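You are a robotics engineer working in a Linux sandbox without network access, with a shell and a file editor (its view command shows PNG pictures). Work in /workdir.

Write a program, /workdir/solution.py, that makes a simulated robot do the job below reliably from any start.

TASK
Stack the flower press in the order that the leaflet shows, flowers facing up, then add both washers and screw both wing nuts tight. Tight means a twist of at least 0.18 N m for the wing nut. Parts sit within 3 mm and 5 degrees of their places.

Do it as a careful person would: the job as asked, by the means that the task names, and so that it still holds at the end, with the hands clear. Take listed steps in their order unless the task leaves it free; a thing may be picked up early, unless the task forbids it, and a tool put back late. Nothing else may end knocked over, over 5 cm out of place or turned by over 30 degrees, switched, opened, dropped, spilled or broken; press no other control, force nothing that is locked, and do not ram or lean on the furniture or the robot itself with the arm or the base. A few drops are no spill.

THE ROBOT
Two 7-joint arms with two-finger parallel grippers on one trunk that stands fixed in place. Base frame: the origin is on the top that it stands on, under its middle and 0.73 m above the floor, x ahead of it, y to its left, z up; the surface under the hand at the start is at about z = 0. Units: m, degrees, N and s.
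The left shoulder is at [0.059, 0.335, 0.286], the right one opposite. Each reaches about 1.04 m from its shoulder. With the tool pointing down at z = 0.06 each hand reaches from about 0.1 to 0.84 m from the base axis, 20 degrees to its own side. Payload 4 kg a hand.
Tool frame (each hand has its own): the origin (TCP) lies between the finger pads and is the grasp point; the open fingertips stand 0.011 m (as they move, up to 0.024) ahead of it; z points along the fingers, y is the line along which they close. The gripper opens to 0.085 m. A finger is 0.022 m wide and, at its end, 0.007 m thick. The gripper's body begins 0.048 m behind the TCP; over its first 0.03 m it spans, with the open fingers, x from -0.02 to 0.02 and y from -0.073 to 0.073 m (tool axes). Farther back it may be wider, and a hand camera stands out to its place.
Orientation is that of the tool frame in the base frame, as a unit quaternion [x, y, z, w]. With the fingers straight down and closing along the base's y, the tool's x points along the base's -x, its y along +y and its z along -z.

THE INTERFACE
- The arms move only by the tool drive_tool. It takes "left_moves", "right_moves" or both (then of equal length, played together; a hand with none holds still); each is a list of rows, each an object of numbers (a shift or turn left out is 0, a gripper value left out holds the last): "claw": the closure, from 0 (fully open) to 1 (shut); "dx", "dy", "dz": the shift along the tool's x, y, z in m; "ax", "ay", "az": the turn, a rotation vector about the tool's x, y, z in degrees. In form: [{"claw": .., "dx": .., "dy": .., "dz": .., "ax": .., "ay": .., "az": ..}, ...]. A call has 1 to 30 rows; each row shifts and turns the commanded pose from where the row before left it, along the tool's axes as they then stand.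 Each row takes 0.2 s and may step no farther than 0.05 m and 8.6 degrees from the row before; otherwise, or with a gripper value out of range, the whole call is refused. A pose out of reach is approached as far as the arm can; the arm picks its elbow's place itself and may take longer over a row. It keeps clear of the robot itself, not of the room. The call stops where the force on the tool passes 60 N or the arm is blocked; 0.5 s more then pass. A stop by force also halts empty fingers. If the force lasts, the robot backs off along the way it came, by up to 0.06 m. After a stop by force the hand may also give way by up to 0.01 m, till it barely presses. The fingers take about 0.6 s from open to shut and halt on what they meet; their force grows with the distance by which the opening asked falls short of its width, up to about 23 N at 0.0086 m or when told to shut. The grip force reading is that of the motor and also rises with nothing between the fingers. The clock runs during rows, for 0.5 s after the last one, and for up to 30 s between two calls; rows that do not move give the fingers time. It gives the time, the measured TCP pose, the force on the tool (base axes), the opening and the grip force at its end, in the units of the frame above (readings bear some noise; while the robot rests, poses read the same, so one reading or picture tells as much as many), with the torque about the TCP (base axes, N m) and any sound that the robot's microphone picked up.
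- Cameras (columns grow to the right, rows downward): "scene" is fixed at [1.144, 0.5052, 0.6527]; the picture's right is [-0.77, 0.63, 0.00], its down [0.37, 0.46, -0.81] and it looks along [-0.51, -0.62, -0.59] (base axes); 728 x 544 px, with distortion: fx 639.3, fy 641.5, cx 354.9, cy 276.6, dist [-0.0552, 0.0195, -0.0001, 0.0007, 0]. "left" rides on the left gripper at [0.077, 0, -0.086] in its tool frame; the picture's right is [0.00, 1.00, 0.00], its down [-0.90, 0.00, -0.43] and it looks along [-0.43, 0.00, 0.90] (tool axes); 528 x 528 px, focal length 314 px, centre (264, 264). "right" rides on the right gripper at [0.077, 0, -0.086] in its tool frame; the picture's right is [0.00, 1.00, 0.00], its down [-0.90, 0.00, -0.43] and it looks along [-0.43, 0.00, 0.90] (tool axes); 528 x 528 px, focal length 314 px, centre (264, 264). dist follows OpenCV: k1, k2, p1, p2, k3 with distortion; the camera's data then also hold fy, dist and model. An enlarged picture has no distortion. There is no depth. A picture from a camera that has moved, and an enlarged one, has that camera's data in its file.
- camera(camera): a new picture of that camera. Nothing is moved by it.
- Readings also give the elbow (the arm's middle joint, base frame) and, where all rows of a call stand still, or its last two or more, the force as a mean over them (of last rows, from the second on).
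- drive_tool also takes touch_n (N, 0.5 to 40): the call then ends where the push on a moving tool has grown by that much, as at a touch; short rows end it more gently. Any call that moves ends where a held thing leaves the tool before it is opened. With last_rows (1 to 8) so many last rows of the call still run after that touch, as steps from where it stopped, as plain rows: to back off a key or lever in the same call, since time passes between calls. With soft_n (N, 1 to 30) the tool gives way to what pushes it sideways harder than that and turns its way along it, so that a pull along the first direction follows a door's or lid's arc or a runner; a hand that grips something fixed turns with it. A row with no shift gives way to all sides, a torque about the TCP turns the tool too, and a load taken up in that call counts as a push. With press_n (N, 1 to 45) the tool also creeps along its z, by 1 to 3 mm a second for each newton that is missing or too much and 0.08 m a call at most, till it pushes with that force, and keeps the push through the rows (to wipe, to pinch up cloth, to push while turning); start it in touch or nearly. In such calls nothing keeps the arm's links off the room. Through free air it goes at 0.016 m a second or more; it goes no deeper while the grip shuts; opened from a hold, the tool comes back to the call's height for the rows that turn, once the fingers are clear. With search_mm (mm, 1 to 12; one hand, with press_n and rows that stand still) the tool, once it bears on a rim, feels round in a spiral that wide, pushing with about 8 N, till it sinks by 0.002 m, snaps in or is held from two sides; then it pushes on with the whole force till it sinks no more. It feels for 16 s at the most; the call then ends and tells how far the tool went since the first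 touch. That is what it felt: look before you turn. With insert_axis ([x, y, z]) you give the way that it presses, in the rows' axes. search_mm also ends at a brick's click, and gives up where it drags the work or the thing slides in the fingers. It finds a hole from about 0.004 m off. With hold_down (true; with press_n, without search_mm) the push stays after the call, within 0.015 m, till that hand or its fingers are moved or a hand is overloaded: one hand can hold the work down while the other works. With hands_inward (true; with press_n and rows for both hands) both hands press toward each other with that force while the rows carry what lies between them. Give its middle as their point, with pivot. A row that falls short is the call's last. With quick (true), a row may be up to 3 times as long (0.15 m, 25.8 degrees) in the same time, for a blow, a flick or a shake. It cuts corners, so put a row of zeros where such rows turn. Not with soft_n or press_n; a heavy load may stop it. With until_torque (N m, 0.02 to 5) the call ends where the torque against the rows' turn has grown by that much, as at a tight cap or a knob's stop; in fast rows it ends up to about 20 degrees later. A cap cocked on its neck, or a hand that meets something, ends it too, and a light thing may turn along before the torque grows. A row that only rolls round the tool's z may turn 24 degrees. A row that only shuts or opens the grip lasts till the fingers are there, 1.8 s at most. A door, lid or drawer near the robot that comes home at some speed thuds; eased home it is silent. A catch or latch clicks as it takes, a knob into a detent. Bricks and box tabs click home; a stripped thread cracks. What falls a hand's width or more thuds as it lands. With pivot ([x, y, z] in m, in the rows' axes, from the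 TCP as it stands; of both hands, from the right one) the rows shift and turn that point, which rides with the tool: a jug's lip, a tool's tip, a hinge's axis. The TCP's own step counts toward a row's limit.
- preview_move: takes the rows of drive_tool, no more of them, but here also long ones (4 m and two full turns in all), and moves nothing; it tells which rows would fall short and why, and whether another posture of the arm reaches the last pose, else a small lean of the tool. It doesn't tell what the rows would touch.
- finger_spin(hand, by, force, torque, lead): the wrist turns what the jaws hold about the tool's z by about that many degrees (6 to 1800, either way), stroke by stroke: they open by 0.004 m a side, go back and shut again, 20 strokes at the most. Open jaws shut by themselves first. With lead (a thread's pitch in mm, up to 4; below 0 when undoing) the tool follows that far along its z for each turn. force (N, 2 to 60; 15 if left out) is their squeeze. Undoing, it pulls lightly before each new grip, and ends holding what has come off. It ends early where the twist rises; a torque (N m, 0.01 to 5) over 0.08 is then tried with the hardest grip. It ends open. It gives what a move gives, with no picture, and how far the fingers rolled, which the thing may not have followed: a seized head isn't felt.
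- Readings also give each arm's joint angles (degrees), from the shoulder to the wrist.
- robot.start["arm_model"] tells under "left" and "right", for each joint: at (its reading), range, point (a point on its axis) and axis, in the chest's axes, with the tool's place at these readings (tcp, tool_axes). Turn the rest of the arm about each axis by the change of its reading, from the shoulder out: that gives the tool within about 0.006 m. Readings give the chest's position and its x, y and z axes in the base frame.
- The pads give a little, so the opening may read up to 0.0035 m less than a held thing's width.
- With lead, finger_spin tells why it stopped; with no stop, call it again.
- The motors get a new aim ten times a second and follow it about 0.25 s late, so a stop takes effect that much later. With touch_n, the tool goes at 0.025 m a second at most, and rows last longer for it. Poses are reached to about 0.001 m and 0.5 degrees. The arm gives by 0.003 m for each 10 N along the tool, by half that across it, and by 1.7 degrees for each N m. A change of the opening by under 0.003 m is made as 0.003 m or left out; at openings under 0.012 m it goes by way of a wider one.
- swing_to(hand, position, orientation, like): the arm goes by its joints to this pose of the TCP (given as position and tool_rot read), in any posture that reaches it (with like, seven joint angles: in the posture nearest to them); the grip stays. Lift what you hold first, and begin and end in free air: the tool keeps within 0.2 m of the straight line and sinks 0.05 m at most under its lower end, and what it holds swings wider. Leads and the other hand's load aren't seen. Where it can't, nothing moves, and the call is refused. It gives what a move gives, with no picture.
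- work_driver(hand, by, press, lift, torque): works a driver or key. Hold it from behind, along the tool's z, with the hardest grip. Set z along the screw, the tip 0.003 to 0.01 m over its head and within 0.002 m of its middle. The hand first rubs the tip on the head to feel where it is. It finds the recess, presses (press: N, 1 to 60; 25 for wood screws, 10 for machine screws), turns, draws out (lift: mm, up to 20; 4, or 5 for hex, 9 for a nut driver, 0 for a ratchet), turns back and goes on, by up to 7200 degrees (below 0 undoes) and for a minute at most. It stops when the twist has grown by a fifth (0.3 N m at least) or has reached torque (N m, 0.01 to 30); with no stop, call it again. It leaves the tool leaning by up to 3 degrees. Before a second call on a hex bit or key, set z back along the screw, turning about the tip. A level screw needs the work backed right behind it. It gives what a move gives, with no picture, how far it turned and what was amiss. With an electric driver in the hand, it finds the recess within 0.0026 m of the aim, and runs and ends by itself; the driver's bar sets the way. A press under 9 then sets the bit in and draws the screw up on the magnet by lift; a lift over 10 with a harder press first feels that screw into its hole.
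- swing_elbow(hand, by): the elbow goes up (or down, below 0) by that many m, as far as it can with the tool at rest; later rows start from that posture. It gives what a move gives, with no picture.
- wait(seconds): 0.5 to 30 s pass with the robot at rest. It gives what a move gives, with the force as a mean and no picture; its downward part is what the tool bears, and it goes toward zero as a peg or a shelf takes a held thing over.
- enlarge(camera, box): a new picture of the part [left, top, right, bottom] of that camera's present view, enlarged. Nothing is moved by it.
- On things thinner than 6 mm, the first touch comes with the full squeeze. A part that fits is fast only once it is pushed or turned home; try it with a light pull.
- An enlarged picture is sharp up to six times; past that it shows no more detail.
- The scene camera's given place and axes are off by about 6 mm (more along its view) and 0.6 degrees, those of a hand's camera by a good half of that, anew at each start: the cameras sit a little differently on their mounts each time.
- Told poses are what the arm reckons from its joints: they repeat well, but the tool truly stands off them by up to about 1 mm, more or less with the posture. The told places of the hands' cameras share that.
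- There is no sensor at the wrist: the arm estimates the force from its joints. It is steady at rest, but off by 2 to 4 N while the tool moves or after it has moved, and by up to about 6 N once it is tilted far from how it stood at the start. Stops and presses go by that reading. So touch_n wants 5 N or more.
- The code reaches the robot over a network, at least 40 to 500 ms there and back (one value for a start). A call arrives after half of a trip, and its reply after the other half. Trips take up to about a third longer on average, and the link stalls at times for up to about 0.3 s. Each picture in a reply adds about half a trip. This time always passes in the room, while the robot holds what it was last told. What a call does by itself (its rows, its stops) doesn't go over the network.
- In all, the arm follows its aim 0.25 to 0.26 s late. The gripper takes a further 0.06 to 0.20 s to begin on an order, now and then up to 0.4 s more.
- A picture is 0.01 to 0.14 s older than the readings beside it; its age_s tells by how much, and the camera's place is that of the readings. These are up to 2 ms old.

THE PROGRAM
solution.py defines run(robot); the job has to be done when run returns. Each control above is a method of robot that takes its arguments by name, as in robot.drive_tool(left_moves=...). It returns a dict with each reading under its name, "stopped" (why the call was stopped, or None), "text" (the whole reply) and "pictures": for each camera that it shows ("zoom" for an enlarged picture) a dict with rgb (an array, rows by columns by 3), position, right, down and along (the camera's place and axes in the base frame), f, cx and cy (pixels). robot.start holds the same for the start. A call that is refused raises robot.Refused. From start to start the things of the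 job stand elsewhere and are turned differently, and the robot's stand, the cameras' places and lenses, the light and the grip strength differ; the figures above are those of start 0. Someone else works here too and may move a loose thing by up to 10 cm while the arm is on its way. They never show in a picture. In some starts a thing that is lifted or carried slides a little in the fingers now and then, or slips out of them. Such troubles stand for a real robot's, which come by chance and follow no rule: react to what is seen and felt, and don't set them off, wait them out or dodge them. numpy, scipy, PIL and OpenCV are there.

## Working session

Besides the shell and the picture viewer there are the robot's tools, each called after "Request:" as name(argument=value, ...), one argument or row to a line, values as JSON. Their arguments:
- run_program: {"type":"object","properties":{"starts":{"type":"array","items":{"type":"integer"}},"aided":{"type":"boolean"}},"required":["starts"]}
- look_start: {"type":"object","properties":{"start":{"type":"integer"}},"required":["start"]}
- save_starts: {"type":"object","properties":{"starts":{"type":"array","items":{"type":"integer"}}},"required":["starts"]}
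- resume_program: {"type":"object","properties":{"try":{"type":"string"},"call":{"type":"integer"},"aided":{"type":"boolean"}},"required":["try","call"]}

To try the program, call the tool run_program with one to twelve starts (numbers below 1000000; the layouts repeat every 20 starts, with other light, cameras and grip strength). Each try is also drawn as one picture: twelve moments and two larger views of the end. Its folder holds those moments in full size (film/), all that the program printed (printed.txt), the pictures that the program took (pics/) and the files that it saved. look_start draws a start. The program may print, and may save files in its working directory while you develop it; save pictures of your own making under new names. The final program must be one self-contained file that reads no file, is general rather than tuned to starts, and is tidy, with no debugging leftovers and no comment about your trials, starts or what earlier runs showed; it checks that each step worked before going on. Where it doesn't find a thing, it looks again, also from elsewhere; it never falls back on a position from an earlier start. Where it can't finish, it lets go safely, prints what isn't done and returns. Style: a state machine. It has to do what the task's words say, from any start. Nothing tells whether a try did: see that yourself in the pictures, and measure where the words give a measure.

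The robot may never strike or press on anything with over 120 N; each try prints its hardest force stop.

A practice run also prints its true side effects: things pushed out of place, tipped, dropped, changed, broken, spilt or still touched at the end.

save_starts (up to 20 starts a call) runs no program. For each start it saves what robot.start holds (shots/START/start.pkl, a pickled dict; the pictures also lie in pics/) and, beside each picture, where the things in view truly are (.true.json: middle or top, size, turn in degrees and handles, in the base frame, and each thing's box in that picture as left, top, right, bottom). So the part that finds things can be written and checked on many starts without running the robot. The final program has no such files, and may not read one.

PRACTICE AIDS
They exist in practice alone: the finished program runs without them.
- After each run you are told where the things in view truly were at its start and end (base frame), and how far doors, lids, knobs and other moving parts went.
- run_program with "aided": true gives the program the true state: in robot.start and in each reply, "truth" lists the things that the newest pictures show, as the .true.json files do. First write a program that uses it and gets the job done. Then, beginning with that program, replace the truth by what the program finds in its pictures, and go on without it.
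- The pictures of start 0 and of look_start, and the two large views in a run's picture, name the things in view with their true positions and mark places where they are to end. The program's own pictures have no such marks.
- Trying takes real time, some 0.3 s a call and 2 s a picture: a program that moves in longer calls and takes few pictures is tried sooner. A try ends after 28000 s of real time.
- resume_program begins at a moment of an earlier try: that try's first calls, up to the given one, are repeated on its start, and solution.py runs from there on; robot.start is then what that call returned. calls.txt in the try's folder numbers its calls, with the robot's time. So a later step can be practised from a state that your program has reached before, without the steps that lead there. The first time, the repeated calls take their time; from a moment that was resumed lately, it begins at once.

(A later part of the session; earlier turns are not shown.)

```bash
cd /workdir && wc -l dev/p*.py && sed -n 1,400p dev/p5*.py
```

```text
   133 dev/p1_geometry.py
   262 dev/p2_vision.py
   519 dev/p3_parts.py
   460 dev/p4_arm.py
  1135 dev/p5_job.py
  2509 total
# ---------------------------------------------------------------- grips

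FINGER_WIDTH = 0.022
LEANS = (0, 10, -10, 20, -18, 28, 36, 44)
PLATE_OPENING = 0.070
WASHER_OPENING = 0.026
CORNER_LEAN = 46
DRAG_LENGTH = 0.024
NUT_OPENING = 0.042
HUB_OPENING = 0.028
HUB_WIDTHS = (0.011, 0.0148)
NUT_VIEW_Z = CARRY_Z + 0.006


@dataclass
class Plan:
    """One way for an arm to do a step: the poses that it has to take, and what comes after it."""
    arm: Arm
    poses: list
    opening: float
    cost: float = 0.0
    part: Part = None
    then: object = None


def pose_for(in_hand, goal):
    """The pose that brings a frame which rides with the tool as near as can be to a goal frame."""
    azimuth, lean = pose_of(goal @ invert(in_hand))[3:]
    return pose_with(in_hand[:3, 3], goal[:3, 3], azimuth, lean)


def lean_to_level(in_hand):
    """The lean at which the z axis of a frame that rides with the tool points up."""
    return float(np.degrees(np.arctan2(in_hand[0, 2], -in_hand[2, 2])))


def over(pose):
    return raised(pose, max(CARRY_Z, pose[2] + 0.06))


def pinch(place, lowest, width, azimuth, lean=0.0):
    """The pose that brings the fingertips, closed to a width, to a place but no lower than a height."""
    z = max(place[2], lowest + 0.009 * abs(np.sin(np.radians(lean))))
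    return pose_with((0, 0, fingertip_reach(width)), at_height(place, z), azimuth, lean)


def lowest_fingertip(pose, width):
    return apply(tool_frame(pose), box_corners((-0.009, 0.009), [0], [fingertip_reach(width)]))[:, 2].min()


def finger_prints(pose, opening, width):
    """Points that the fingertips sweep as they close from an opening to a width."""
    xs, ys = FINGER_WIDTH * np.linspace(-0.5, 0.5, 5), np.linspace(width / 2 + 0.003, opening / 2 + 0.007, 4)
    return apply(tool_frame(pose), box_corners(xs, [*ys, *-ys], [fingertip_reach(width)]))


def plate_grip(plate, floor, azimuth, lean, offset=0.0, overhang=0.0045):
    """The pose in which the fingertips take a plate by its long edges and reach a little below it."""
    thickness, sag = THICKNESS[plate.kind], max(abs(plate.frame[2, 1]) * PLATE_SIZE[1] / 2 - 0.001, 0.0)
    spare = np.clip(plate.centre[2] - sag - thickness - floor - 0.0045, -0.0005, 0.0025)
    place = apply(plate.frame, (offset, 0, -min(thickness + overhang, 0.0095))) - sag * UP
    return pinch(place, floor + spare, PLATE_SIZE[1], azimuth, lean)


def lies_bare(washer, floor):
    return tilt_of(washer.frame) < 12 and washer.centre[2] < floor + WASHER_THICKNESS + 0.002


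def washer_grips(washer, floor):
    """Poses in which the fingers take a washer by its rim, each with the lean that then holds it level.

    On a rail the fingertips reach down past it. If it leans they stand beside what it leans on.
    If it lies bare on the floor only their sharp corners get a hold on it.
    """
    width, tilt = 2 * WASHER_RADIUS, tilt_of(washer.frame)
    if lies_bare(washer, floor):
        corner = np.array([-FINGER_WIDTH / 2, 0.0, fingertip_reach(width)])
        return [(pose_with(corner, at_height(washer.centre + 0.0005 * heading(azimuth), floor), azimuth, lean), lean)
                for azimuth in range(0, 360, 10) for lean in (CORNER_LEAN, CORNER_LEAN - 9)]
    if tilt >= 12:
        downhill = bearing(washer.frame[:3, 2])
        place = at_height(washer.centre + 0.008 * heading(downhill), floor + 0.001)
        return [(pinch(place, 0.0, width, downhill + turn), lean) for turn, lean in ((0, tilt), (180, -tilt))]
    return [(pinch(washer.centre - 0.005 * UP, floor - 0.0005, width, azimuth, lean), lean)
            for azimuth in range(0, 360, 10) for lean in (0, 10, -10, 20, 30)]


def press_viewpoints(centre, azimuth, lean, asides=(0.07, -0.07), depths=(0.10, 0.085)):
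    """Poses from which the camera sees both bolts past the fingers and what they hold."""
    x, middle = 0.045 + 0.0005 * min(lean, 0), at_height(centre, BOLT_TOP_Z)
    poses = np.array([pose_with((x, aside, depth), middle, azimuth, lean) for aside in asides for depth in depths])
    poses[:, 2] = np.maximum(poses[:, 2], CARRY_Z)
    return poses


def bolt_poses(top, point_in_tool, azimuth, lean):
    """The pose from which a held point and a bolt's top are both seen, and the one that joins them."""
    viewpoint = pose_with(point_in_tool, top + 0.02 * UP - 0.028 * heading(azimuth), azimuth, lean)
    return [raised(viewpoint, max(viewpoint[2], CARRY_Z)), pose_with(point_in_tool, top, azimuth, lean)]


# ---------------------------------------------------------------- the job

STROKE_STEP = 22.5
FREE_TURN = 2000.0
CAUGHT_HEIGHT = 0.0038
LOW_HEIGHT = -0.0012
TIGHTENING_STEPS = (30.0, 6.0)
HOLDING_SPOTS = np.array([(-0.028, 0.0, 0.0), (-0.034, 0.014, 0.0), (-0.034, -0.014, 0.0)])
HOLDING_LEANS = (-60, -55, -50, -45, -40, -30, 40, 50, 60, 70)
HOLDING_FORCE = 25.0
TIGHT_OPENING = 0.0146
TIGHT_TWIST = 0.85
EASED_BY = 2.5
WORKING_DRIFT = (0.02, 12.0)
FINAL_DRIFT = (0.003, 2.0)
MOST_STEPS = 18
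MOST_SETBACKS = 10
MOST_STATES = 120


class Job:
    """The state machine. Each state is a method that does one thing, checks it, and gives the next state.

    next_step starts one of these chains, each of which leads back to it:
        getting ready   find_workplace > read_leaflet, locate_press > calibrate, search
        a plate         take_plate > thread_plate > check_stack
        a washer        take_washer (> drag_washer) > lift_washer > thread_washer > check_washer
        a nut           take_nut (> stand_nut or shift_nut) > lift_nut > start_nut > screw_nut
                        > check_press > hold_press > tighten_nut > check_nut
        tidying         put_down, straighten_press
    A setback leads to recover and revisit_press. The last state is finish.
    """

    def __init__(self, robot):
        self.robot, self.room = robot, Room()
        self.arms = [Arm(robot, side, self.room) for side in ("left", "right")]
        self.arm, self.to_calibrate = self.arms[1], list(self.arms)
        self.overview = None
        self.steps, self.done = [], 0
        self.loose, self.false_leads, self.vacated = [], [], []
        self.nut_heights, self.tight_at, self.turned = {}, {}, 0.0
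        self.search_places = [0.0, 0.22, -0.22]
        self.mishap, self.press_home, self.press_in_doubt = None, None, False
        self.setbacks = self.misses = self.states_run = 0
        self.random, self.whim = np.random.default_rng(0), np.zeros(4)

    def run(self, state):
        while state is not None:
            note_state(self, state)
            try:
                state = state()
            except (Setback, self.robot.Refused) as setback:
                print(f"Setback: {setback}.")
                self.setbacks += 1
                self.whim = self.random.normal(0.0, 0.1 * min(self.setbacks, 3), 4)
                state = self.recover
            self.states_run += 1
            if state is not None and (self.setbacks > MOST_SETBACKS or self.states_run > MOST_STATES):
                state = self.finish

    # -- progress: a step is a kind of part and, for washers and nuts, the bolt (1 or -1) that it goes on

    @property
    def wanted(self):
        return self.steps[self.done][0]

    @property
    def end(self):
        return self.steps[self.done][1]

    @property
    def stacked(self):
        return ["base"] + [kind for kind, _ in self.steps[:self.done] if kind in KIT]

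    @property
    def bolt(self):
        return bolt_top(self.room.press, self.end)

    @property
    def seat(self):
        """Height of a washer's top on the lid, where a nut comes to rest."""
        return self.room.stack_top + WASHER_THICKNESS

    def step_done(self):
        self.room.stack_top += THICKNESS.get(self.wanted, 0.0)
        self.done += 1
        self.setbacks = self.misses = self.states_run = 0
        self.mishap, self.false_leads, self.whim = None, [], np.zeros(4)
        note('STEP DONE', self.done, dump(self))
        return self.next_step

    # -- choosing and moving

    def best(self, plans, least_ease=-0.3):
        """The plan that an arm takes best, and its merit. After a setback a whim favours other ways than before."""
        best, best_merit = None, -np.inf
        for plan in sorted(plans, key=lambda plan: plan.cost):
            azimuth, lean = plan.poses[0][3:]
            cost = plan.cost + self.whim @ (plan.arm.outward, *heading(azimuth)[:2], lean / 30)
            cost += 0.06 * (plan.arm is not self.arm) + abs(wrap(azimuth - plan.arm.pose[3])) / 4000
            if 0.7 - cost > best_merit:
                ease = plan.arm.ease(plan.poses, plan.opening).min()
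                merit = min(ease, 0.7) - cost - 3.0 * (ease < 0)
                if ease > least_ease and merit > best_merit:
                    best, best_merit = plan, merit
        return best, best_merit

    def choose(self, plans):
        plan, _ = self.best(plans)
        if plan is None:
            raise Setback("no arm can get there")
        note('plan', plan.arm.side, plan.poses[0], _)
        return plan

    def go(self, plan):
        """Take a plan's first pose, with the other arm out of the way unless it holds the press."""
        self.arm = plan.arm
        for other in self.arms:
            if self.room.holder is None and (other is not self.arm or other.is_twisted()):
                other.park()
        self.arm.travel(plan.poses[0], None if self.arm.load else plan.opening)
        return plan

    def look_over(self, spot):
        """A picture of the ground around a spot."""
        across, middle, plans = bearing(self.room.board[:3, 1]), self.room.board[:3, 3], []
        for arm, turn, lean, pull in itertools.product(self.arms, range(0, 360, 30), (0, 12, 25), (0, 0.25, 0.5)):
            pose = pose_with((0, 0, 0.25), at_height(spot + pull * (middle - spot), BOARD_Z), across + turn, lean)
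            plans.append(Plan(arm, [pose], FULL_OPENING, abs(wrap(turn, 180)) / 200 + lean / 100 + 2 * pull))
        return self.go(self.choose(plans)).arm.look()

    # -- keeping track of the parts

    def in_stock(self):
        return [part for part in self.loose if part.kind == self.wanted]

    def cover_of(self, plate):
        return next((other for other in self.loose
                     if other is not plate and other.kind == plate.under and plate.overlap(other, 0.004)[0] > 0), None)

    def stack_overlap(self, plate):
        return plate.overlap(Part("base", self.room.press), 0.01)[0]

    def plates_in(self, view, spot, size):
        """Loose plates; after setbacks they are sought at more heights and farther from the board."""
        levels = (0.018, 0.027) + ((0.011, 0.04, 0.055, 0.07, 0.085) if self.setbacks else ())
        reach = 0.12 if self.setbacks > 1 else 0.04
        return [plate for plate in measure_plates(view, spot, size, levels, self.room.board)
                if plate.kind != "base" and not (plate.kind == self.stacked[-1] and self.stack_overlap(plate) > 0.7)
                and plate.centre[2] > -0.008 and board_margin(self.room.board, plate.centre) > -reach]

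    def small_parts_in(self, view, spot, size):
        """Loose washers or nuts, whichever are wanted, on the board and on the lid."""
        nut_finder = partial(find_nuts, least_brass=FAINT_BRASS if self.setbacks > 2 else CLEAR_BRASS)
        finder, z = (nut_finder, BOARD_Z) if self.wanted == "nut" else (find_washers, RAIL_Z)
        stack, *posts = self.room.press_bodies()
        region = rigid(self.room.board[:3, :3], at_height(spot, z))
        found = finder(view.without(stack, *posts), region, (size, size))
        if not self.setbacks:
            return [part for part in found if board_margin(self.room.board, part.centre) > 0]
        on_lid = finder(view, self.room.on_press(self.room.stack_top), PLATE_SIZE)
        bolts = [bolt_top(self.room.press, end) for end in (1, -1)]
        return found + [part for part in on_lid if min(gap(part.centre, bolt) for bolt in bolts) > 0.011]

    def take_stock(self, view, spot, size):
        """Note the loose parts of the sort now wanted that a picture shows around a spot."""
        found = (self.plates_in if self.wanted in KIT else self.small_parts_in)(view, spot, size)
        found = [part for part in found if all(gap(part.centre, lead) > 0.02 for lead in self.false_leads)]
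        for part in found:
            part.view = view
        self.loose = found + [old for old in self.loose
                              if not any(new.kind == old.kind and gap(new.centre, old.centre) < 0.02 for new in found)]
        note('stock', stock_text(found))
        return found

    def approach(self, plan, tolerance):
        """Go over a part and look at it again; gives it as it lies now, or None if it is no longer there."""
        old = self.go(plan).part
        self.loose.remove(old)
        for part in self.take_stock(self.arm.look(), old.centre, 0.26):
            if part.kind == old.kind and gap(part.centre, old.centre) < tolerance:
                return part
        self.mishap, self.misses = old.centre, self.misses + 1
        if self.misses % 3 == 0:
            raise Setback(f"the {old.kind} is not where it was seen")
        return None

    def dismiss(self, part):
        """What did not stand a close look is passed over until a search finds nothing else."""
        self.loose.remove(part)
        self.false_leads.append(part.centre)
        return self.next_step

    def ground_around(self, part):
        """How much room there is at points beside a part, as a function."""
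        if part.view is None:
            return self.room.to_press
        ground = Ground(part.view.without(part.corners(0.002), *self.room.press_bodies()), self.room.board)
        return lambda points: np.minimum(ground.clearance(points), self.room.to_press(points) - 0.003)

    def pick_up(self, part, least, most):
        self.arm.grasp(part, least, most)
        self.loose.remove(part)
        self.arm.lift()

    def update_load(self, zoom, frame, support):
        """Note how a small part sits in the hand. A picture tells little of height, so what was known counts too."""
        load = self.arm.load
        note('in hand', slip_text(zoom.tool @ load.frame, frame), support)
        if support < 0.6:
            raise Setback(f"the {load.part.kind} cannot be made out in the hand")
        known, seen = (zoom.tool @ load.frame)[2, 3], frame[2, 3]
        frame = zoom.settle(frame, (known + seen) / 2, 0.0 if self.setbacks % 2 else 0.001)
        load.frame = invert(zoom.tool) @ frame

    def sight_press(self, view):
        """Update the press's place from the plate that is on top of it; False if the picture does not show that."""
        known = self.room.board if self.room.press is None else self.room.press
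        slack = 0.013 if self.arm.mount is None or "lid" in self.stacked else 0.004
        tops = [plate for plate in measure_plates(view, known[:3, 3], 0.45, [self.room.stack_top], self.room.board)
                if plate.kind == self.stacked[-1] and abs(plate.centre[2] - self.room.stack_top) < slack]
        if tops:
            top, yaw = min(tops, key=lambda plate: gap(plate.centre, known[:3, 3])), bearing(known[:3, 0])
            self.room.press = level_frame(at_height(top.centre, BOARD_Z), yaw + wrap(top.yaw - yaw, 180))
            note('press', top.centre, top.yaw)
        return bool(tops)

    def sight_bolts(self, view):
        """Update the press's place from both bolts; gives the sightings (view, end, pixel)."""
        sightings, tops = [], []
        if self.arm.mount is None:
            radius, scales, slack = 0.022, (0.93, 0.98, 1.03, 1.08), 0.015
        else:
            radius, scales, slack = 0.01, (1.0,), 0.0025
        for end in (1, -1):
            guess = bolt_top(self.room.press, end)
            zoom = self.arm.look_closely(guess, radius + 0.006)
            tops.append(find_bolt(zoom, guess, radius, scales) if view.sees(guess)[0] else None)
            if tops[-1] is None:
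                raise Setback("the bolts are not in sight")
            sightings.append((zoom, end, zoom.project(tops[-1])))
        if abs(gap(*tops) - 2 * HOLE_X) > slack:
            raise Setback("what was seen are not the two bolts")
        note('bolts', (press_between(tops) - self.room.press)[:2, 3] * 1000, gap(*tops) * 1000, bearing(tops[0] - tops[1]))
        self.room.press = press_between(tops)
        return sightings

    def sight_bolt(self, zoom):
        """Update the place of the bolt now worked on; False if the picture does not show its top."""
        top = find_bolt(zoom, self.bolt, 0.009)
        if top is not None:
            note('bolt', (top - self.bolt)[:2] * 1000)
            self.room.press = translated(self.room.press, top - self.bolt)
        return top is not None

    # -- states: getting ready

    def next_step(self):
        if not self.steps:
            return self.find_workplace
        if self.press_is_astray() and self.setbacks < 2 and not self.press_in_doubt:
            return self.straighten_press
        if self.done == len(self.steps):
            return self.finish
        if self.to_calibrate or self.press_in_doubt:
            return self.locate_press
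        if self.wanted == "nut" and self.end in self.nut_heights:
            return self.revisit_press
        if not self.in_stock():
            return self.search
        return {"washer": self.take_washer, "nut": self.take_nut}.get(self.wanted, self.take_plate)

    def find_workplace(self):
        """Find the board and the leaflet from the fixed camera or, failing that, from a raised hand."""
        for arm in self.arms:
            arm.park(swing=True)
        self.room.board = None
        if self.setbacks % 3 == 2:
            self.arm.travel(np.array([0.5, 0.1 * self.arm.outward, 0.4, 0.0, 15.0]))
            self.overview = self.arm.look()
        else:
            self.overview = View(self.robot.camera(camera="scene")["pictures"]["scene"])
        self.room.board = find_board(self.overview)
        self.room.leaflet = find_leaflet(self.overview, self.room.board)
        if self.setbacks % 3 == 1:
            corners = apply(leaflet_sheet(self.room.leaflet), rectangle_outline(LEAFLET_SIZE)[0])
            zoom = self.robot.enlarge(camera="scene", box=box_around(self.overview, corners, 0.02))["pictures"]["zoom"]
            self.plan_steps(read_order(View(zoom), self.room.leaflet))
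            return self.next_step
        return self.read_leaflet

    def read_leaflet(self):
        """Read the leaflet from close by, and correct by its place what was found from afar."""
        leaflet = self.room.leaflet
        target, facing = apply(leaflet_sheet(leaflet), leaflet_cell(2)), bearing(-leaflet[:3, 1])
        plans = []
        for arm, distance, turn, lean in itertools.product(self.arms, (0.31, 0.35), (0, 15, -15), (0, -10, -20, -30)):
            pose = pose_with(apply(arm.camera_in_tool, distance * UP), target, facing + turn, lean)
            plans.append(Plan(arm, [pose], FULL_OPENING, abs(turn) / 100 + abs(lean + 5) / 100))
```

```bash
cd /workdir && sed -n 400,780p dev/p5*.py
```

```text
            plans.append(Plan(arm, [pose], FULL_OPENING, abs(turn) / 100 + abs(lean + 5) / 100))
        view = self.go(self.choose(plans)).arm.look()
        leaflet, support = fit_leaflet(view, leaflet, (0.03, 0.03, 0.004, 0.005, 0.005, 0.03),
                                       (0.04, 0.025, 0.012, 0.004))
        note('leaflet', (leaflet - self.room.leaflet)[:3, 3] * 1000, leaflet[:3, 3], bearing(leaflet[:3, 0]), support)
        if support < 0.7:
            raise Setback("the leaflet is not in sight")
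        order = read_order(view, leaflet)
        seen, _ = fit_leaflet(self.overview, self.room.leaflet, (0.03, 0.03, 0.03, 0.012, 0.012, 0.012), (0.005, 0.003))
        self.overview.mount = invert(self.overview.told) @ leaflet @ invert(seen) @ self.overview.frame
        self.room.board, self.room.leaflet = find_board(self.overview), leaflet
        note('board', self.room.board[:3, 3], bearing(self.room.board[:3, 0]), order)
        self.plan_steps(order)
        return self.next_step

    def plan_steps(self, order):
        self.steps = [(kind, 0) for kind in order] + [("washer", 1), ("washer", -1), ("nut", 1), ("nut", -1)]

    def locate_press(self):
        """Find the press from above; a plate that has fallen across it is taken off first."""
        spot = (self.room.board if self.room.press is None else self.room.press)[:3, 3]
        view = self.look_over(spot)
        found = self.sight_press(view)
        if self.room.press is not None:
            self.take_stock(view, spot, 0.5)
            covered = self.wanted in KIT and any(self.stack_overlap(plate) > 0 for plate in self.in_stock())
            if covered and not self.to_calibrate:
                return self.take_plate
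        if not found:
            raise Setback("the press is not in sight")
        self.press_in_doubt = False
        return self.calibrate if self.to_calibrate else self.revisit_press if self.setbacks else self.next_step

    def calibrate(self):
        """Find where a hand's camera sits by looking at the bolts from several sides."""
        arm = self.arm if self.arm in self.to_calibrate else self.to_calibrate[0]
        centre, along = self.room.press[:3, 3], bearing(self.room.press[:3, 0])
        plans = []
        for turn, depth in zip((0, 90, 180, 270), 2 * (0.11, 0.07)):
            plans.append(self.best([Plan(arm, press_viewpoints(centre, along + turn + slack, lean, [0.0], [depth]),
                                         FULL_OPENING, abs(lean) / 100 + abs(slack) / 400)
                                    for slack in (0, 25, -25) for lean in LEANS], 0.0)[0])
        plans = sorted(filter(None, plans), key=lambda plan: arm.posture(plan.poses[0])[0][6])
        if len(plans) >= 2 and self.setbacks < MOST_SETBACKS - 3:
            sightings = []
            for plan in plans[::1 if arm.read("joint angles")[6] < 0 else -1]:
                sightings += self.sight_bolts(self.go(plan).arm.look())
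            mount, press, miss = fit_mount(sightings, self.room.press)
            note('calibrated', arm.side, mount[:3, 3] * 1000, np.degrees(cv2.Rodrigues(mount[:3, :3])[0].ravel()), miss * 1000, len(sightings), press[:2, 3], bearing(press[:3, 0]), arm.gains)
            if miss > 0.001:
                raise Setback("the sightings of the bolts do not agree")
            arm.mount, self.room.press = mount, press
        self.to_calibrate.remove(arm)
        return self.calibrate if self.to_calibrate else self.next_step

    def search(self):
        """Look over the board, part by part, until the wanted part is found."""
        aside = (0.0, 0.0, -0.13, 0.1)[self.setbacks % 4]
        mishap, self.mishap = self.mishap, None
        for look in range(0 if mishap is not None and board_margin(self.room.board, mishap) > -0.1 else 1, 4):
            if look:
                self.search_places.append(self.search_places.pop(0))
            spot = apply(self.room.board, (self.search_places[0] * (1 + 3 * abs(aside)), aside, 0)) if look else mishap
            self.take_stock(self.look_over(spot), spot, 0.5)
            if self.in_stock():
                return self.next_step
        self.false_leads.clear()
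        lid = next((part for part in self.loose if part.kind == "lid"), None)
        if lid is None or self.setbacks % 3:
            raise Setback(f"no {self.wanted} is in sight")
        self.loose.append(Part(self.wanted, translated(lid.frame, -THICKNESS["lid"] * UP), under="lid"))
        return self.take_plate

    # -- states: the plates

    def stack_goals(self, kind):
        """Where a plate goes on the press, as (frame, cost); the prints are all to point one way."""
        top = self.room.stack_top + THICKNESS[kind]
        either_way = kind == "spacer" or not set(self.stacked) & set(FLOWERS)
        return [(self.room.on_press(top), 0.0), (self.room.on_press(top, 180.0), 0.0 if either_way else 2.0)]

    def rail_goals(self, kind):
        """Free places on the rails, as (frame, cost); best are those from which the press is easily reached."""
        goals = []
        for place in self.vacated:
            plate = Part(kind, translated(place, THICKNESS[kind] * UP))
            if not any(other.kind in KIT and plate.overlap(other, 0.02)[0] > 0 for other in self.loose):
                for turn in (0.0, 180.0):
                    turned = Part(kind, plate.frame @ level_frame(0 * UP, turn))
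                    goals.append((turned.frame, min(0.7 - self.best(self.stacking_plans(turned))[1], 6.0)))
        return goals

    def carrying_plans(self, plate, goals, then):
        floor = self.room.floor_under(plate.centre)
        for arm, side, lean in itertools.product(self.arms, (0, 180), LEANS):
            grip = plate_grip(plate, floor, plate.yaw + side, lean)
            for goal, cost in goals:
                laid = pose_for(invert(tool_frame(grip)) @ plate.frame, goal)
                yield Plan(arm, [over(grip), grip, moved(laid, 0.005 * UP), raised(laid, CARRY_Z)], PLATE_OPENING,
                           cost + abs(lean) / 60 + 0.1 * (lean < 0), plate, then)

    def stacking_plans(self, plate):
        """A plate that lies on or against the press goes before others of its kind."""
        for plan in self.carrying_plans(plate, self.stack_goals(plate.kind), self.thread_plate):
            if plan.arm.mount is not None:
                viewpoints = press_viewpoints(self.room.press[:3, 3], *plan.poses[2][3:])
                plan.poses.append(viewpoints[plan.arm.ease(viewpoints, PLATE_OPENING).argmax()])
                plan.cost += 0.5 * max(1.7 - plate.score, 0.0) + abs(plate.frame[2, 1])
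                plan.cost -= 5.0 * (self.stack_overlap(plate) > 0)
                yield plan

    def take_plate(self):
        """Take the next plate, or first one that lies on it; one that is far from the press is laid nearer."""
        plans = [plan for plate in self.in_stock() if not self.cover_of(plate) for plan in self.stacking_plans(plate)]
        if self.best(plans)[1] < -1.0:
            for plate in self.in_stock():
                plate = self.cover_of(plate) or plate
                goals = [(goal, cost + 1.0) for goal, cost in self.rail_goals(plate.kind)]
                plans += self.carrying_plans(plate, goals, self.put_down)
        plan = self.choose(plans)
        plate = self.approach(plan, 0.015)
        if plate is None or self.cover_of(plate) or abs(wrap(plate.yaw - plan.part.yaw, 180)) > 15:
            return self.next_step
        arm, floor, room_at = self.arm, self.room.floor_under(plate.centre), self.ground_around(plate)
        azimuth, lean = plan.poses[1][3] + wrap(plate.yaw - plan.poses[1][3], 180), plan.poses[1][4]
        grips = [plate_grip(plate, floor, azimuth, lean, offset) for offset in (0.0, 0.012, -0.012, 0.024, -0.024)]
        clear = [grip for grip in grips if room_at(finger_prints(grip, PLATE_OPENING, PLATE_SIZE[1])).min() > 0.001]
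        grip = clear[0] if clear else plate_grip(plate, floor, azimuth, lean, overhang=0.0)
        note('grip', grip, len(clear), gap(grip, grips[0]))
        arm.move(moved(grip, 0.022 * UP))
        if not arm.move(grip, touch_n=6):
            arm.move(moved(arm.pose, 0.0035 * UP))
        if abs(plate.centre[2] - THICKNESS[plate.kind] - RAIL_Z) < 0.002 and tilt_of(plate.frame) < 2.5:
            self.vacated.append(level_frame(at_height(plate.centre, RAIL_Z), plate.yaw))
        self.pick_up(plate, PLATE_SIZE[1] - 0.004, PLATE_SIZE[1] + 0.003)
        return plan.then

    def miss_at_hole(self):
        """How far the bolt under the camera stands off its hole in the held plate, if it can be seen through it."""
        arm, eye = self.arm, (self.arm.frame @ self.arm.camera_in_tool)[:3, 3]
        hole = min(apply(arm.frame @ arm.load.frame, HOLES - THICKNESS[self.wanted] * UP), key=partial(gap, eye))
        zoom = arm.look_closely(hole, 0.008)
        top, score = seek(zoom, ring_outline(BOLT_FLAT_RADIUS), at_height(hole, BOLT_TOP_Z), 0.002, 0.0001)
        note('miss', (top - hole) * 1000, score, gap(hole, eye))
        return at_height(top - hole, 0.0) * (score > 0.55 and gap(hole, eye) < 0.05)

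    def thread_plate(self):
        """Measure the bolts and the plate in the hand from one place, then lower the plate over the bolts.

        A plate that is held so askew that it would jam on them is laid down flat first.
        """
        arm, load, room = self.arm, self.arm.load, self.room
        thickness, spread = THICKNESS[self.wanted], (0.006, 0.002, 0.004, 0.03, 0.1, 0.03)
        plans = []
        for goal, cost in self.stack_goals(self.wanted):
            laid = pose_for(load.frame, goal)
            plans += [Plan(arm, [viewpoint, moved(laid, 0.005 * UP), raised(laid, CARRY_Z)], PLATE_OPENING, cost)
                      for viewpoint in press_viewpoints(room.press[:3, 3], *laid[3:])]
        view = self.go(self.choose(plans)).arm.look()
        self.sight_bolts(view)
        frame = find_held_plate(view, view.tool @ load.frame, spread)
        holes = [hole for hole in apply(frame, HOLES) if view.sees(hole)[0]]
        frame, support = fit_plate(view, frame, spread, [arm.look_closely(hole, 0.012) for hole in holes])
        note('in hand', slip_text(view.tool @ load.frame, frame), support)
        if support < 0.7:
            raise Setback(f"the {self.wanted} cannot be made out in the hand")
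        load.frame = invert(view.tool) @ frame
        if thickness * abs(frame[2, 1]) > 0.0011:
            return self.put_down
        turn = 0.0 if frame[:3, 0] @ room.press[:3, 0] > 0 else 180.0
        above = pose_for(load.frame, room.on_press(BOLT_TOP_Z + thickness + 0.002, turn))
        aim, free = arm.close_in(above), False
        for attempt in range(2):
            miss = self.miss_at_hole()
            if attempt or np.linalg.norm(miss) > 0.0004:
                above, aim = moved(above, miss), moved(aim, miss)
                arm.play(arm.rows_to(moved(aim, 0.003 * UP), aim))
            free = arm.move(moved(aim, -0.007 * UP), touch_n=12) and arm.pose[2] < aim[2] - 0.0048
            rep(arm, 'entry')
            if free:
                break
        view = arm.look()
        frame, _ = fit_plate(view, view.tool @ load.frame, spread)
        note('entered', slip_text(view.tool @ load.frame, frame), _)
        load.frame = invert(view.tool) @ frame
        if not free or apply(frame, HOLES - thickness * UP)[:, 2].max() > BOLT_TOP_Z - 0.0018:
            raise Setback(f"the {self.wanted} did not go over the bolts")
        tips = lowest_fingertip(above, PLATE_SIZE[1])
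        arm.move(moved(above, (room.stack_top + 0.001 - min(tips, BOLT_TOP_Z + 0.001)) * UP), touch_n=6)
        rep(arm, 'down')
        arm.release(PLATE_OPENING, CARRY_Z + 0.012)
        return self.check_stack

    def check_stack(self):
        """Tell from the top of the stack whether the next plate is on it."""
        view, room = self.arm.look(), self.room
        for kind, z in ((self.wanted, room.stack_top + THICKNESS[self.wanted]), (self.stacked[-1], room.stack_top)):
            frame, support = fit_plate(view, room.on_press(z), (0.003, 0.003, 0.005, 0.03, 0.05, 0.03))
            seen, turn = name_plate(view, frame, board_colour_in(view, room.board))
            note('top', kind, seen, turn, slip_text(room.on_press(z), frame), support)
            misfit = max(tilt_of(frame) / 2.5, np.linalg.norm((frame - room.on_press(z))[:3, 3]) / 0.004)
            allowed = min(1.0 + 0.2 * self.setbacks, 2.0) if kind == self.wanted else 2.0
            if seen != kind or support < 0.6 or misfit > allowed:
                continue
            if kind != self.wanted:
                return self.search
            if kind in FLOWERS and not set(self.stacked) & set(FLOWERS):
                room.press = room.on_press(BOARD_Z, turn)
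            if kind == "lid":
                self.press_home = room.press
            return self.step_done()
        self.setbacks += 1
        return self.locate_press

    # -- states: the washers

    def washer_plans(self, washer):
        """Ways to lift a washer, or to draw one that lies bare to where there is room for that."""
        floor, room_at, width = self.room.floor_under(washer.centre), self.ground_around(washer), 2 * WASHER_RADIUS
        grips, bare = washer_grips(washer, floor), lies_bare(washer, floor)
        for arm, lean in itertools.product(self.arms, {lean for _, lean in grips}):
            at_bolt = self.best([Plan(arm, bolt_poses(self.bolt, 0.019 * UP, azimuth, lean), WASHER_OPENING)
                                 for azimuth in range(0, 360, 30)], 0.05)[0]
            for grip in [grip for grip, level in grips if level == lean and arm.mount is not None]:
                stance = pinch(washer.centre, 0.0, width, grip[3]) if bare else grip
                room = np.where(floor > BOARD_Z, 1.0, room_at(finger_prints(stance, WASHER_OPENING, width)))
                cost = abs(lean - bare * CORNER_LEAN) / 60 + 5.0 * (at_bolt is None) - washer.score
                cost += 2.0 * (room < 0.001).any() + 4 * np.maximum(1 - room / 0.008, 0).mean()
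                yield Plan(arm, [over(grip), grip], WASHER_OPENING, cost, washer, self.lift_washer)
        if not bare or floor != BOARD_Z:
            return
        for arm, way, turn in itertools.product(self.arms, range(0, 360, 15), (90, -90)):
            track = washer.centre + np.outer(np.linspace(0.004, 0.004 + DRAG_LENGTH, 4), heading(way))
            grip = pinch(track[0], 0.0, 0.0, way + turn)
            room = np.minimum(room_at(track), board_margin(self.room.board, track))
            cost = 1.5 + 60 * np.maximum(np.linspace(0.013, 0.03, 4) - room, 0).sum()
            yield Plan(arm, [over(grip), grip], 0.0, cost - washer.score, washer, self.drag_washer)

    def take_washer(self):
        """Measure a washer from close by and again from over its grip, then bring the fingers down."""
        plans = [plan for part in self.in_stock() for plan in self.washer_plans(part)]
        washer = self.approach(self.choose(plans), 0.015)
        if washer is None:
            return self.next_step
        zooms, floor = [], self.room.floor_under(washer.centre)
        for _ in range(2):
            zooms.insert(0, self.arm.look_closely(washer.centre, 0.02))
            washer.frame, support = measure_washer(zooms, washer.centre, floor)
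            note('washer', washer.centre * 1000, tilt_of(washer.frame), bearing(washer.frame[:3, 2]), support)
            if support < 0.6:
                return self.dismiss(washer)
            plan = self.go(self.choose(self.washer_plans(washer)))
        arm, grip, bare = self.arm, plan.poses[1], lies_bare(washer, floor)
        aim = arm.close_in(moved(grip, 0.008 * UP), (0.012, 0.0))
        if not arm.move(moved(aim, -(0.014 if bare else 0.008) * UP), touch_n=6):
            if arm.pose[2] > grip[2] + 0.005:
                raise Setback("the fingers met something beside the washer")
            arm.move(moved(arm.pose, (-0.003 if bare else 0.001) * UP))
        slope = np.arcsin(washer.frame[:3, 2] @ heading(grip[3]))
        washer.frame = level_frame(washer.centre, grip[3]) @ nudge([0, 0, 0, 0, slope, 0])
        self.loose.sort(key=lambda part: part is not washer)
        return plan.then

    def drag_washer(self):
        """Draw the washer along under the shut fingertips, to the side on which they bear on it."""
        arm, washer, across = self.arm, self.loose[0], self.arm.frame[:3, 1]
        shift = at_height(across, 0.0) * np.copysign(DRAG_LENGTH, (arm.pose[:3] - washer.centre) @ across)
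        arm.move(moved(pose_of(arm.aim), shift), stride=0.006)
        rep(arm, 'dragged')
        arm.release(0.0, CARRY_Z)
        washer.frame = translated(washer.frame, shift)
        return self.take_washer

    def lift_washer(self):
        self.pick_up(self.loose[0], 2 * WASHER_RADIUS - 0.004, 2 * WASHER_RADIUS + 0.0015)
        return self.thread_washer

    def thread_washer(self):
        """Measure the bolt and the washer in the hand from one place, then lower the washer over the bolt."""
        arm, load = self.arm, self.arm.load
        plans = [Plan(arm, bolt_poses(self.bolt, load.frame[:3, 3], azimuth, lean_to_level(load.frame) + slack),
                      WASHER_OPENING, abs(slack) / 20)
                 for azimuth in arm.pose[3] + np.arange(0, 360, 15) for slack in (0, 10, -10)]
        viewpoint = self.go(self.choose(plans)).poses[0]
        zoom = arm.look_closely([self.bolt, apply(arm.frame, load.frame[:3, 3])], 0.014)
        if not self.sight_bolt(zoom):
            raise Setback("the bolt is not in sight")
        self.update_load(zoom, *find_held_washer(zoom, load.frame))
        lean = viewpoint[4] + np.clip(lean_to_level(load.frame) - viewpoint[4], -15, 15)
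        above = pose_with(load.frame[:3, 3], self.bolt + (WASHER_THICKNESS + 0.002) * UP, viewpoint[3], lean)
        aim = arm.close_in(above, (0.008, 0.004, 0.0))
        depth = np.clip(lowest_fingertip(arm.pose, 2 * WASHER_RADIUS) - self.room.stack_top - 0.0005, 0.006, 0.009)
        arm.move(moved(aim, -depth * UP), touch_n=6)
        rep(arm, 'entered')
        if arm.pose[2] > aim[2] - 0.005:
            arm.feel_for_hole()
            rep(arm, 'felt')
        held = apply(arm.frame, load.frame[:3, 3])
        zoom = arm.look_closely(held, 0.016)
        self.sight_bolt(zoom)
        frame, support = find_held_washer(zoom, load.frame)
        miss = gap(zoom.at_level(frame[:3, 3], held[2]), self.bolt)
        note('over the bolt', miss * 1000, held[2] * 1000, support)
        if support < 0.6 or miss > 0.0025 or held[2] > BOLT_TOP_Z:
            raise Setback("the washer did not go over the bolt")
        arm.release(WASHER_OPENING, CARRY_Z)
        arm.move(viewpoint)
        return self.check_washer

    def check_washer(self):
        zoom = self.arm.look_closely(self.bolt - 0.005 * UP, 0.02)
        if not self.sight_bolt(zoom):
            self.setbacks += 1
            return self.locate_press
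        place, score = seek(zoom, ring_outline(WASHER_RADIUS), at_height(self.bolt, self.seat), 0.004, 0.00015)
        note('washer on the lid', (place - self.bolt)[:2] * 1000, score)
        if score > 0.5 and gap(place, self.bolt) < 0.002:
            return self.step_done()
        self.setbacks += 1
        return self.search

    # -- states: the wing nuts

    def stroke_plans(self, arm, azimuths, sweeps=(180.0,)):
        """Ways to turn the nut on the bolt: the poses are one above it, then those of a stroke."""
        if arm.mount is None or arm is self.room.holder:
            return
        place = at_height(self.bolt, self.seat + 0.0025)
        for azimuth, sweep in itertools.product(azimuths, sweeps):
            turns = np.arange(0.0, sweep + 1, STROKE_STEP)
            poses = [pinch(place, 0.0, 2 * HUB_RADIUS, azimuth - turn) for turn in turns]
            wrist = np.abs(arm.posture(np.array(poses))[0][:, 6] - 15).max()
            cost = (180 - sweep) / 60 + max(wrist - 95, 0) / 150
            yield Plan(arm, [raised(poses[0], NUT_VIEW_Z), *poses], NUT_OPENING, cost)

    def go_over_nut(self):
        plans = [plan for arm in self.arms for plan in self.stroke_plans(arm, range(0, 360, 20), (180.0, 90.0))]
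        self.go(self.choose(plans))

    def nut_plans(self, nut):
        """Ways to lift a nut that stands, to stand up one that lies, or to move one to where there is room for that."""
        floor, room_at, corners = self.room.floor_under(nut.centre), self.ground_around(nut), nut.corners()
        axis, standing = heading(bearing(nut.frame[:3, 2])), tilt_of(nut.frame) < 15
        landing = nut.centre - np.outer((0.008, 0.018, 0.028), axis)
        landing_room = min(room_at(landing).min(), board_margin(self.room.board, landing).min() - 0.008)
        room_to_stand = floor == BOARD_Z and landing_room > 0.008

        def plan(arm, grip, opening, width, cost, then):
            tight = room_at(finger_prints(grip, opening, width)) < 0.002
            cost += 2.5 * tight.any() + 4 * tight.mean() - nut.score
            return Plan(arm, [over(grip), grip], opening, cost, nut, then)

        for arm in self.arms:
            can_screw = self.best(self.stroke_plans(arm, range(0, 360, 20)), 0.0)[0] is not None
            for turn in (0, 180):
                if standing and can_screw:
                    grip = pinch(at_height(nut.centre, floor + 0.003), 0.0, 2 * HUB_RADIUS, nut.yaw + turn)
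                    yield plan(arm, grip, HUB_OPENING, 2 * HUB_RADIUS, 0.0, self.lift_nut)
                elif not standing and room_to_stand:
                    place = at_height(apply(nut.frame, WING_TIP * UP) - 0.008 * axis, floor + 0.0012)
                    grip = pinch(place, 0.0, 2 * WING_RADIUS, bearing(axis) + turn)
                    yield plan(arm, grip, NUT_OPENING, 2 * HUB_RADIUS, 0.0 if can_screw else 0.3, self.stand_nut)
            for turn, lean in itertools.product(range(0, 360, 15), (0, 15, -15)):
                extent = (corners - nut.centre) @ heading(nut.yaw + turn + 90)
                place = at_height(nut.centre + heading(nut.yaw + turn + 90) * (extent.min() + extent.max()) / 2, 0.0)
                grip = pinch(place, floor + 0.001, np.ptp(extent), nut.yaw + turn, lean)
                cost = 1.2 + 0.5 * abs(np.sin(np.radians(2 * turn))) + abs(lean) / 50
                yield plan(arm, grip, np.ptp(extent) + 0.009, np.ptp(extent), cost, self.shift_nut)

    def take_nut(self):
        """Measure a loose nut from close by and bring the open fingers down beside it."""
        nut = self.approach(self.choose([plan for part in self.in_stock() for plan in self.nut_plans(part)]), 0.035)
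        if nut is None:
            return self.next_step
        arm, floor = self.arm, self.room.floor_under(nut.centre)
        frame, support = measure_nut(arm.look_closely(nut.centre, 0.03), at_height(nut.centre, floor))
        note('nut', nut_middle(frame), bearing(frame[:3, 0]), tilt_of(frame), frame[2, 0], support)
        if support < 0.6:
            return self.dismiss(nut)
        nut.frame = frame
        plan = self.choose(self.nut_plans(nut))
```

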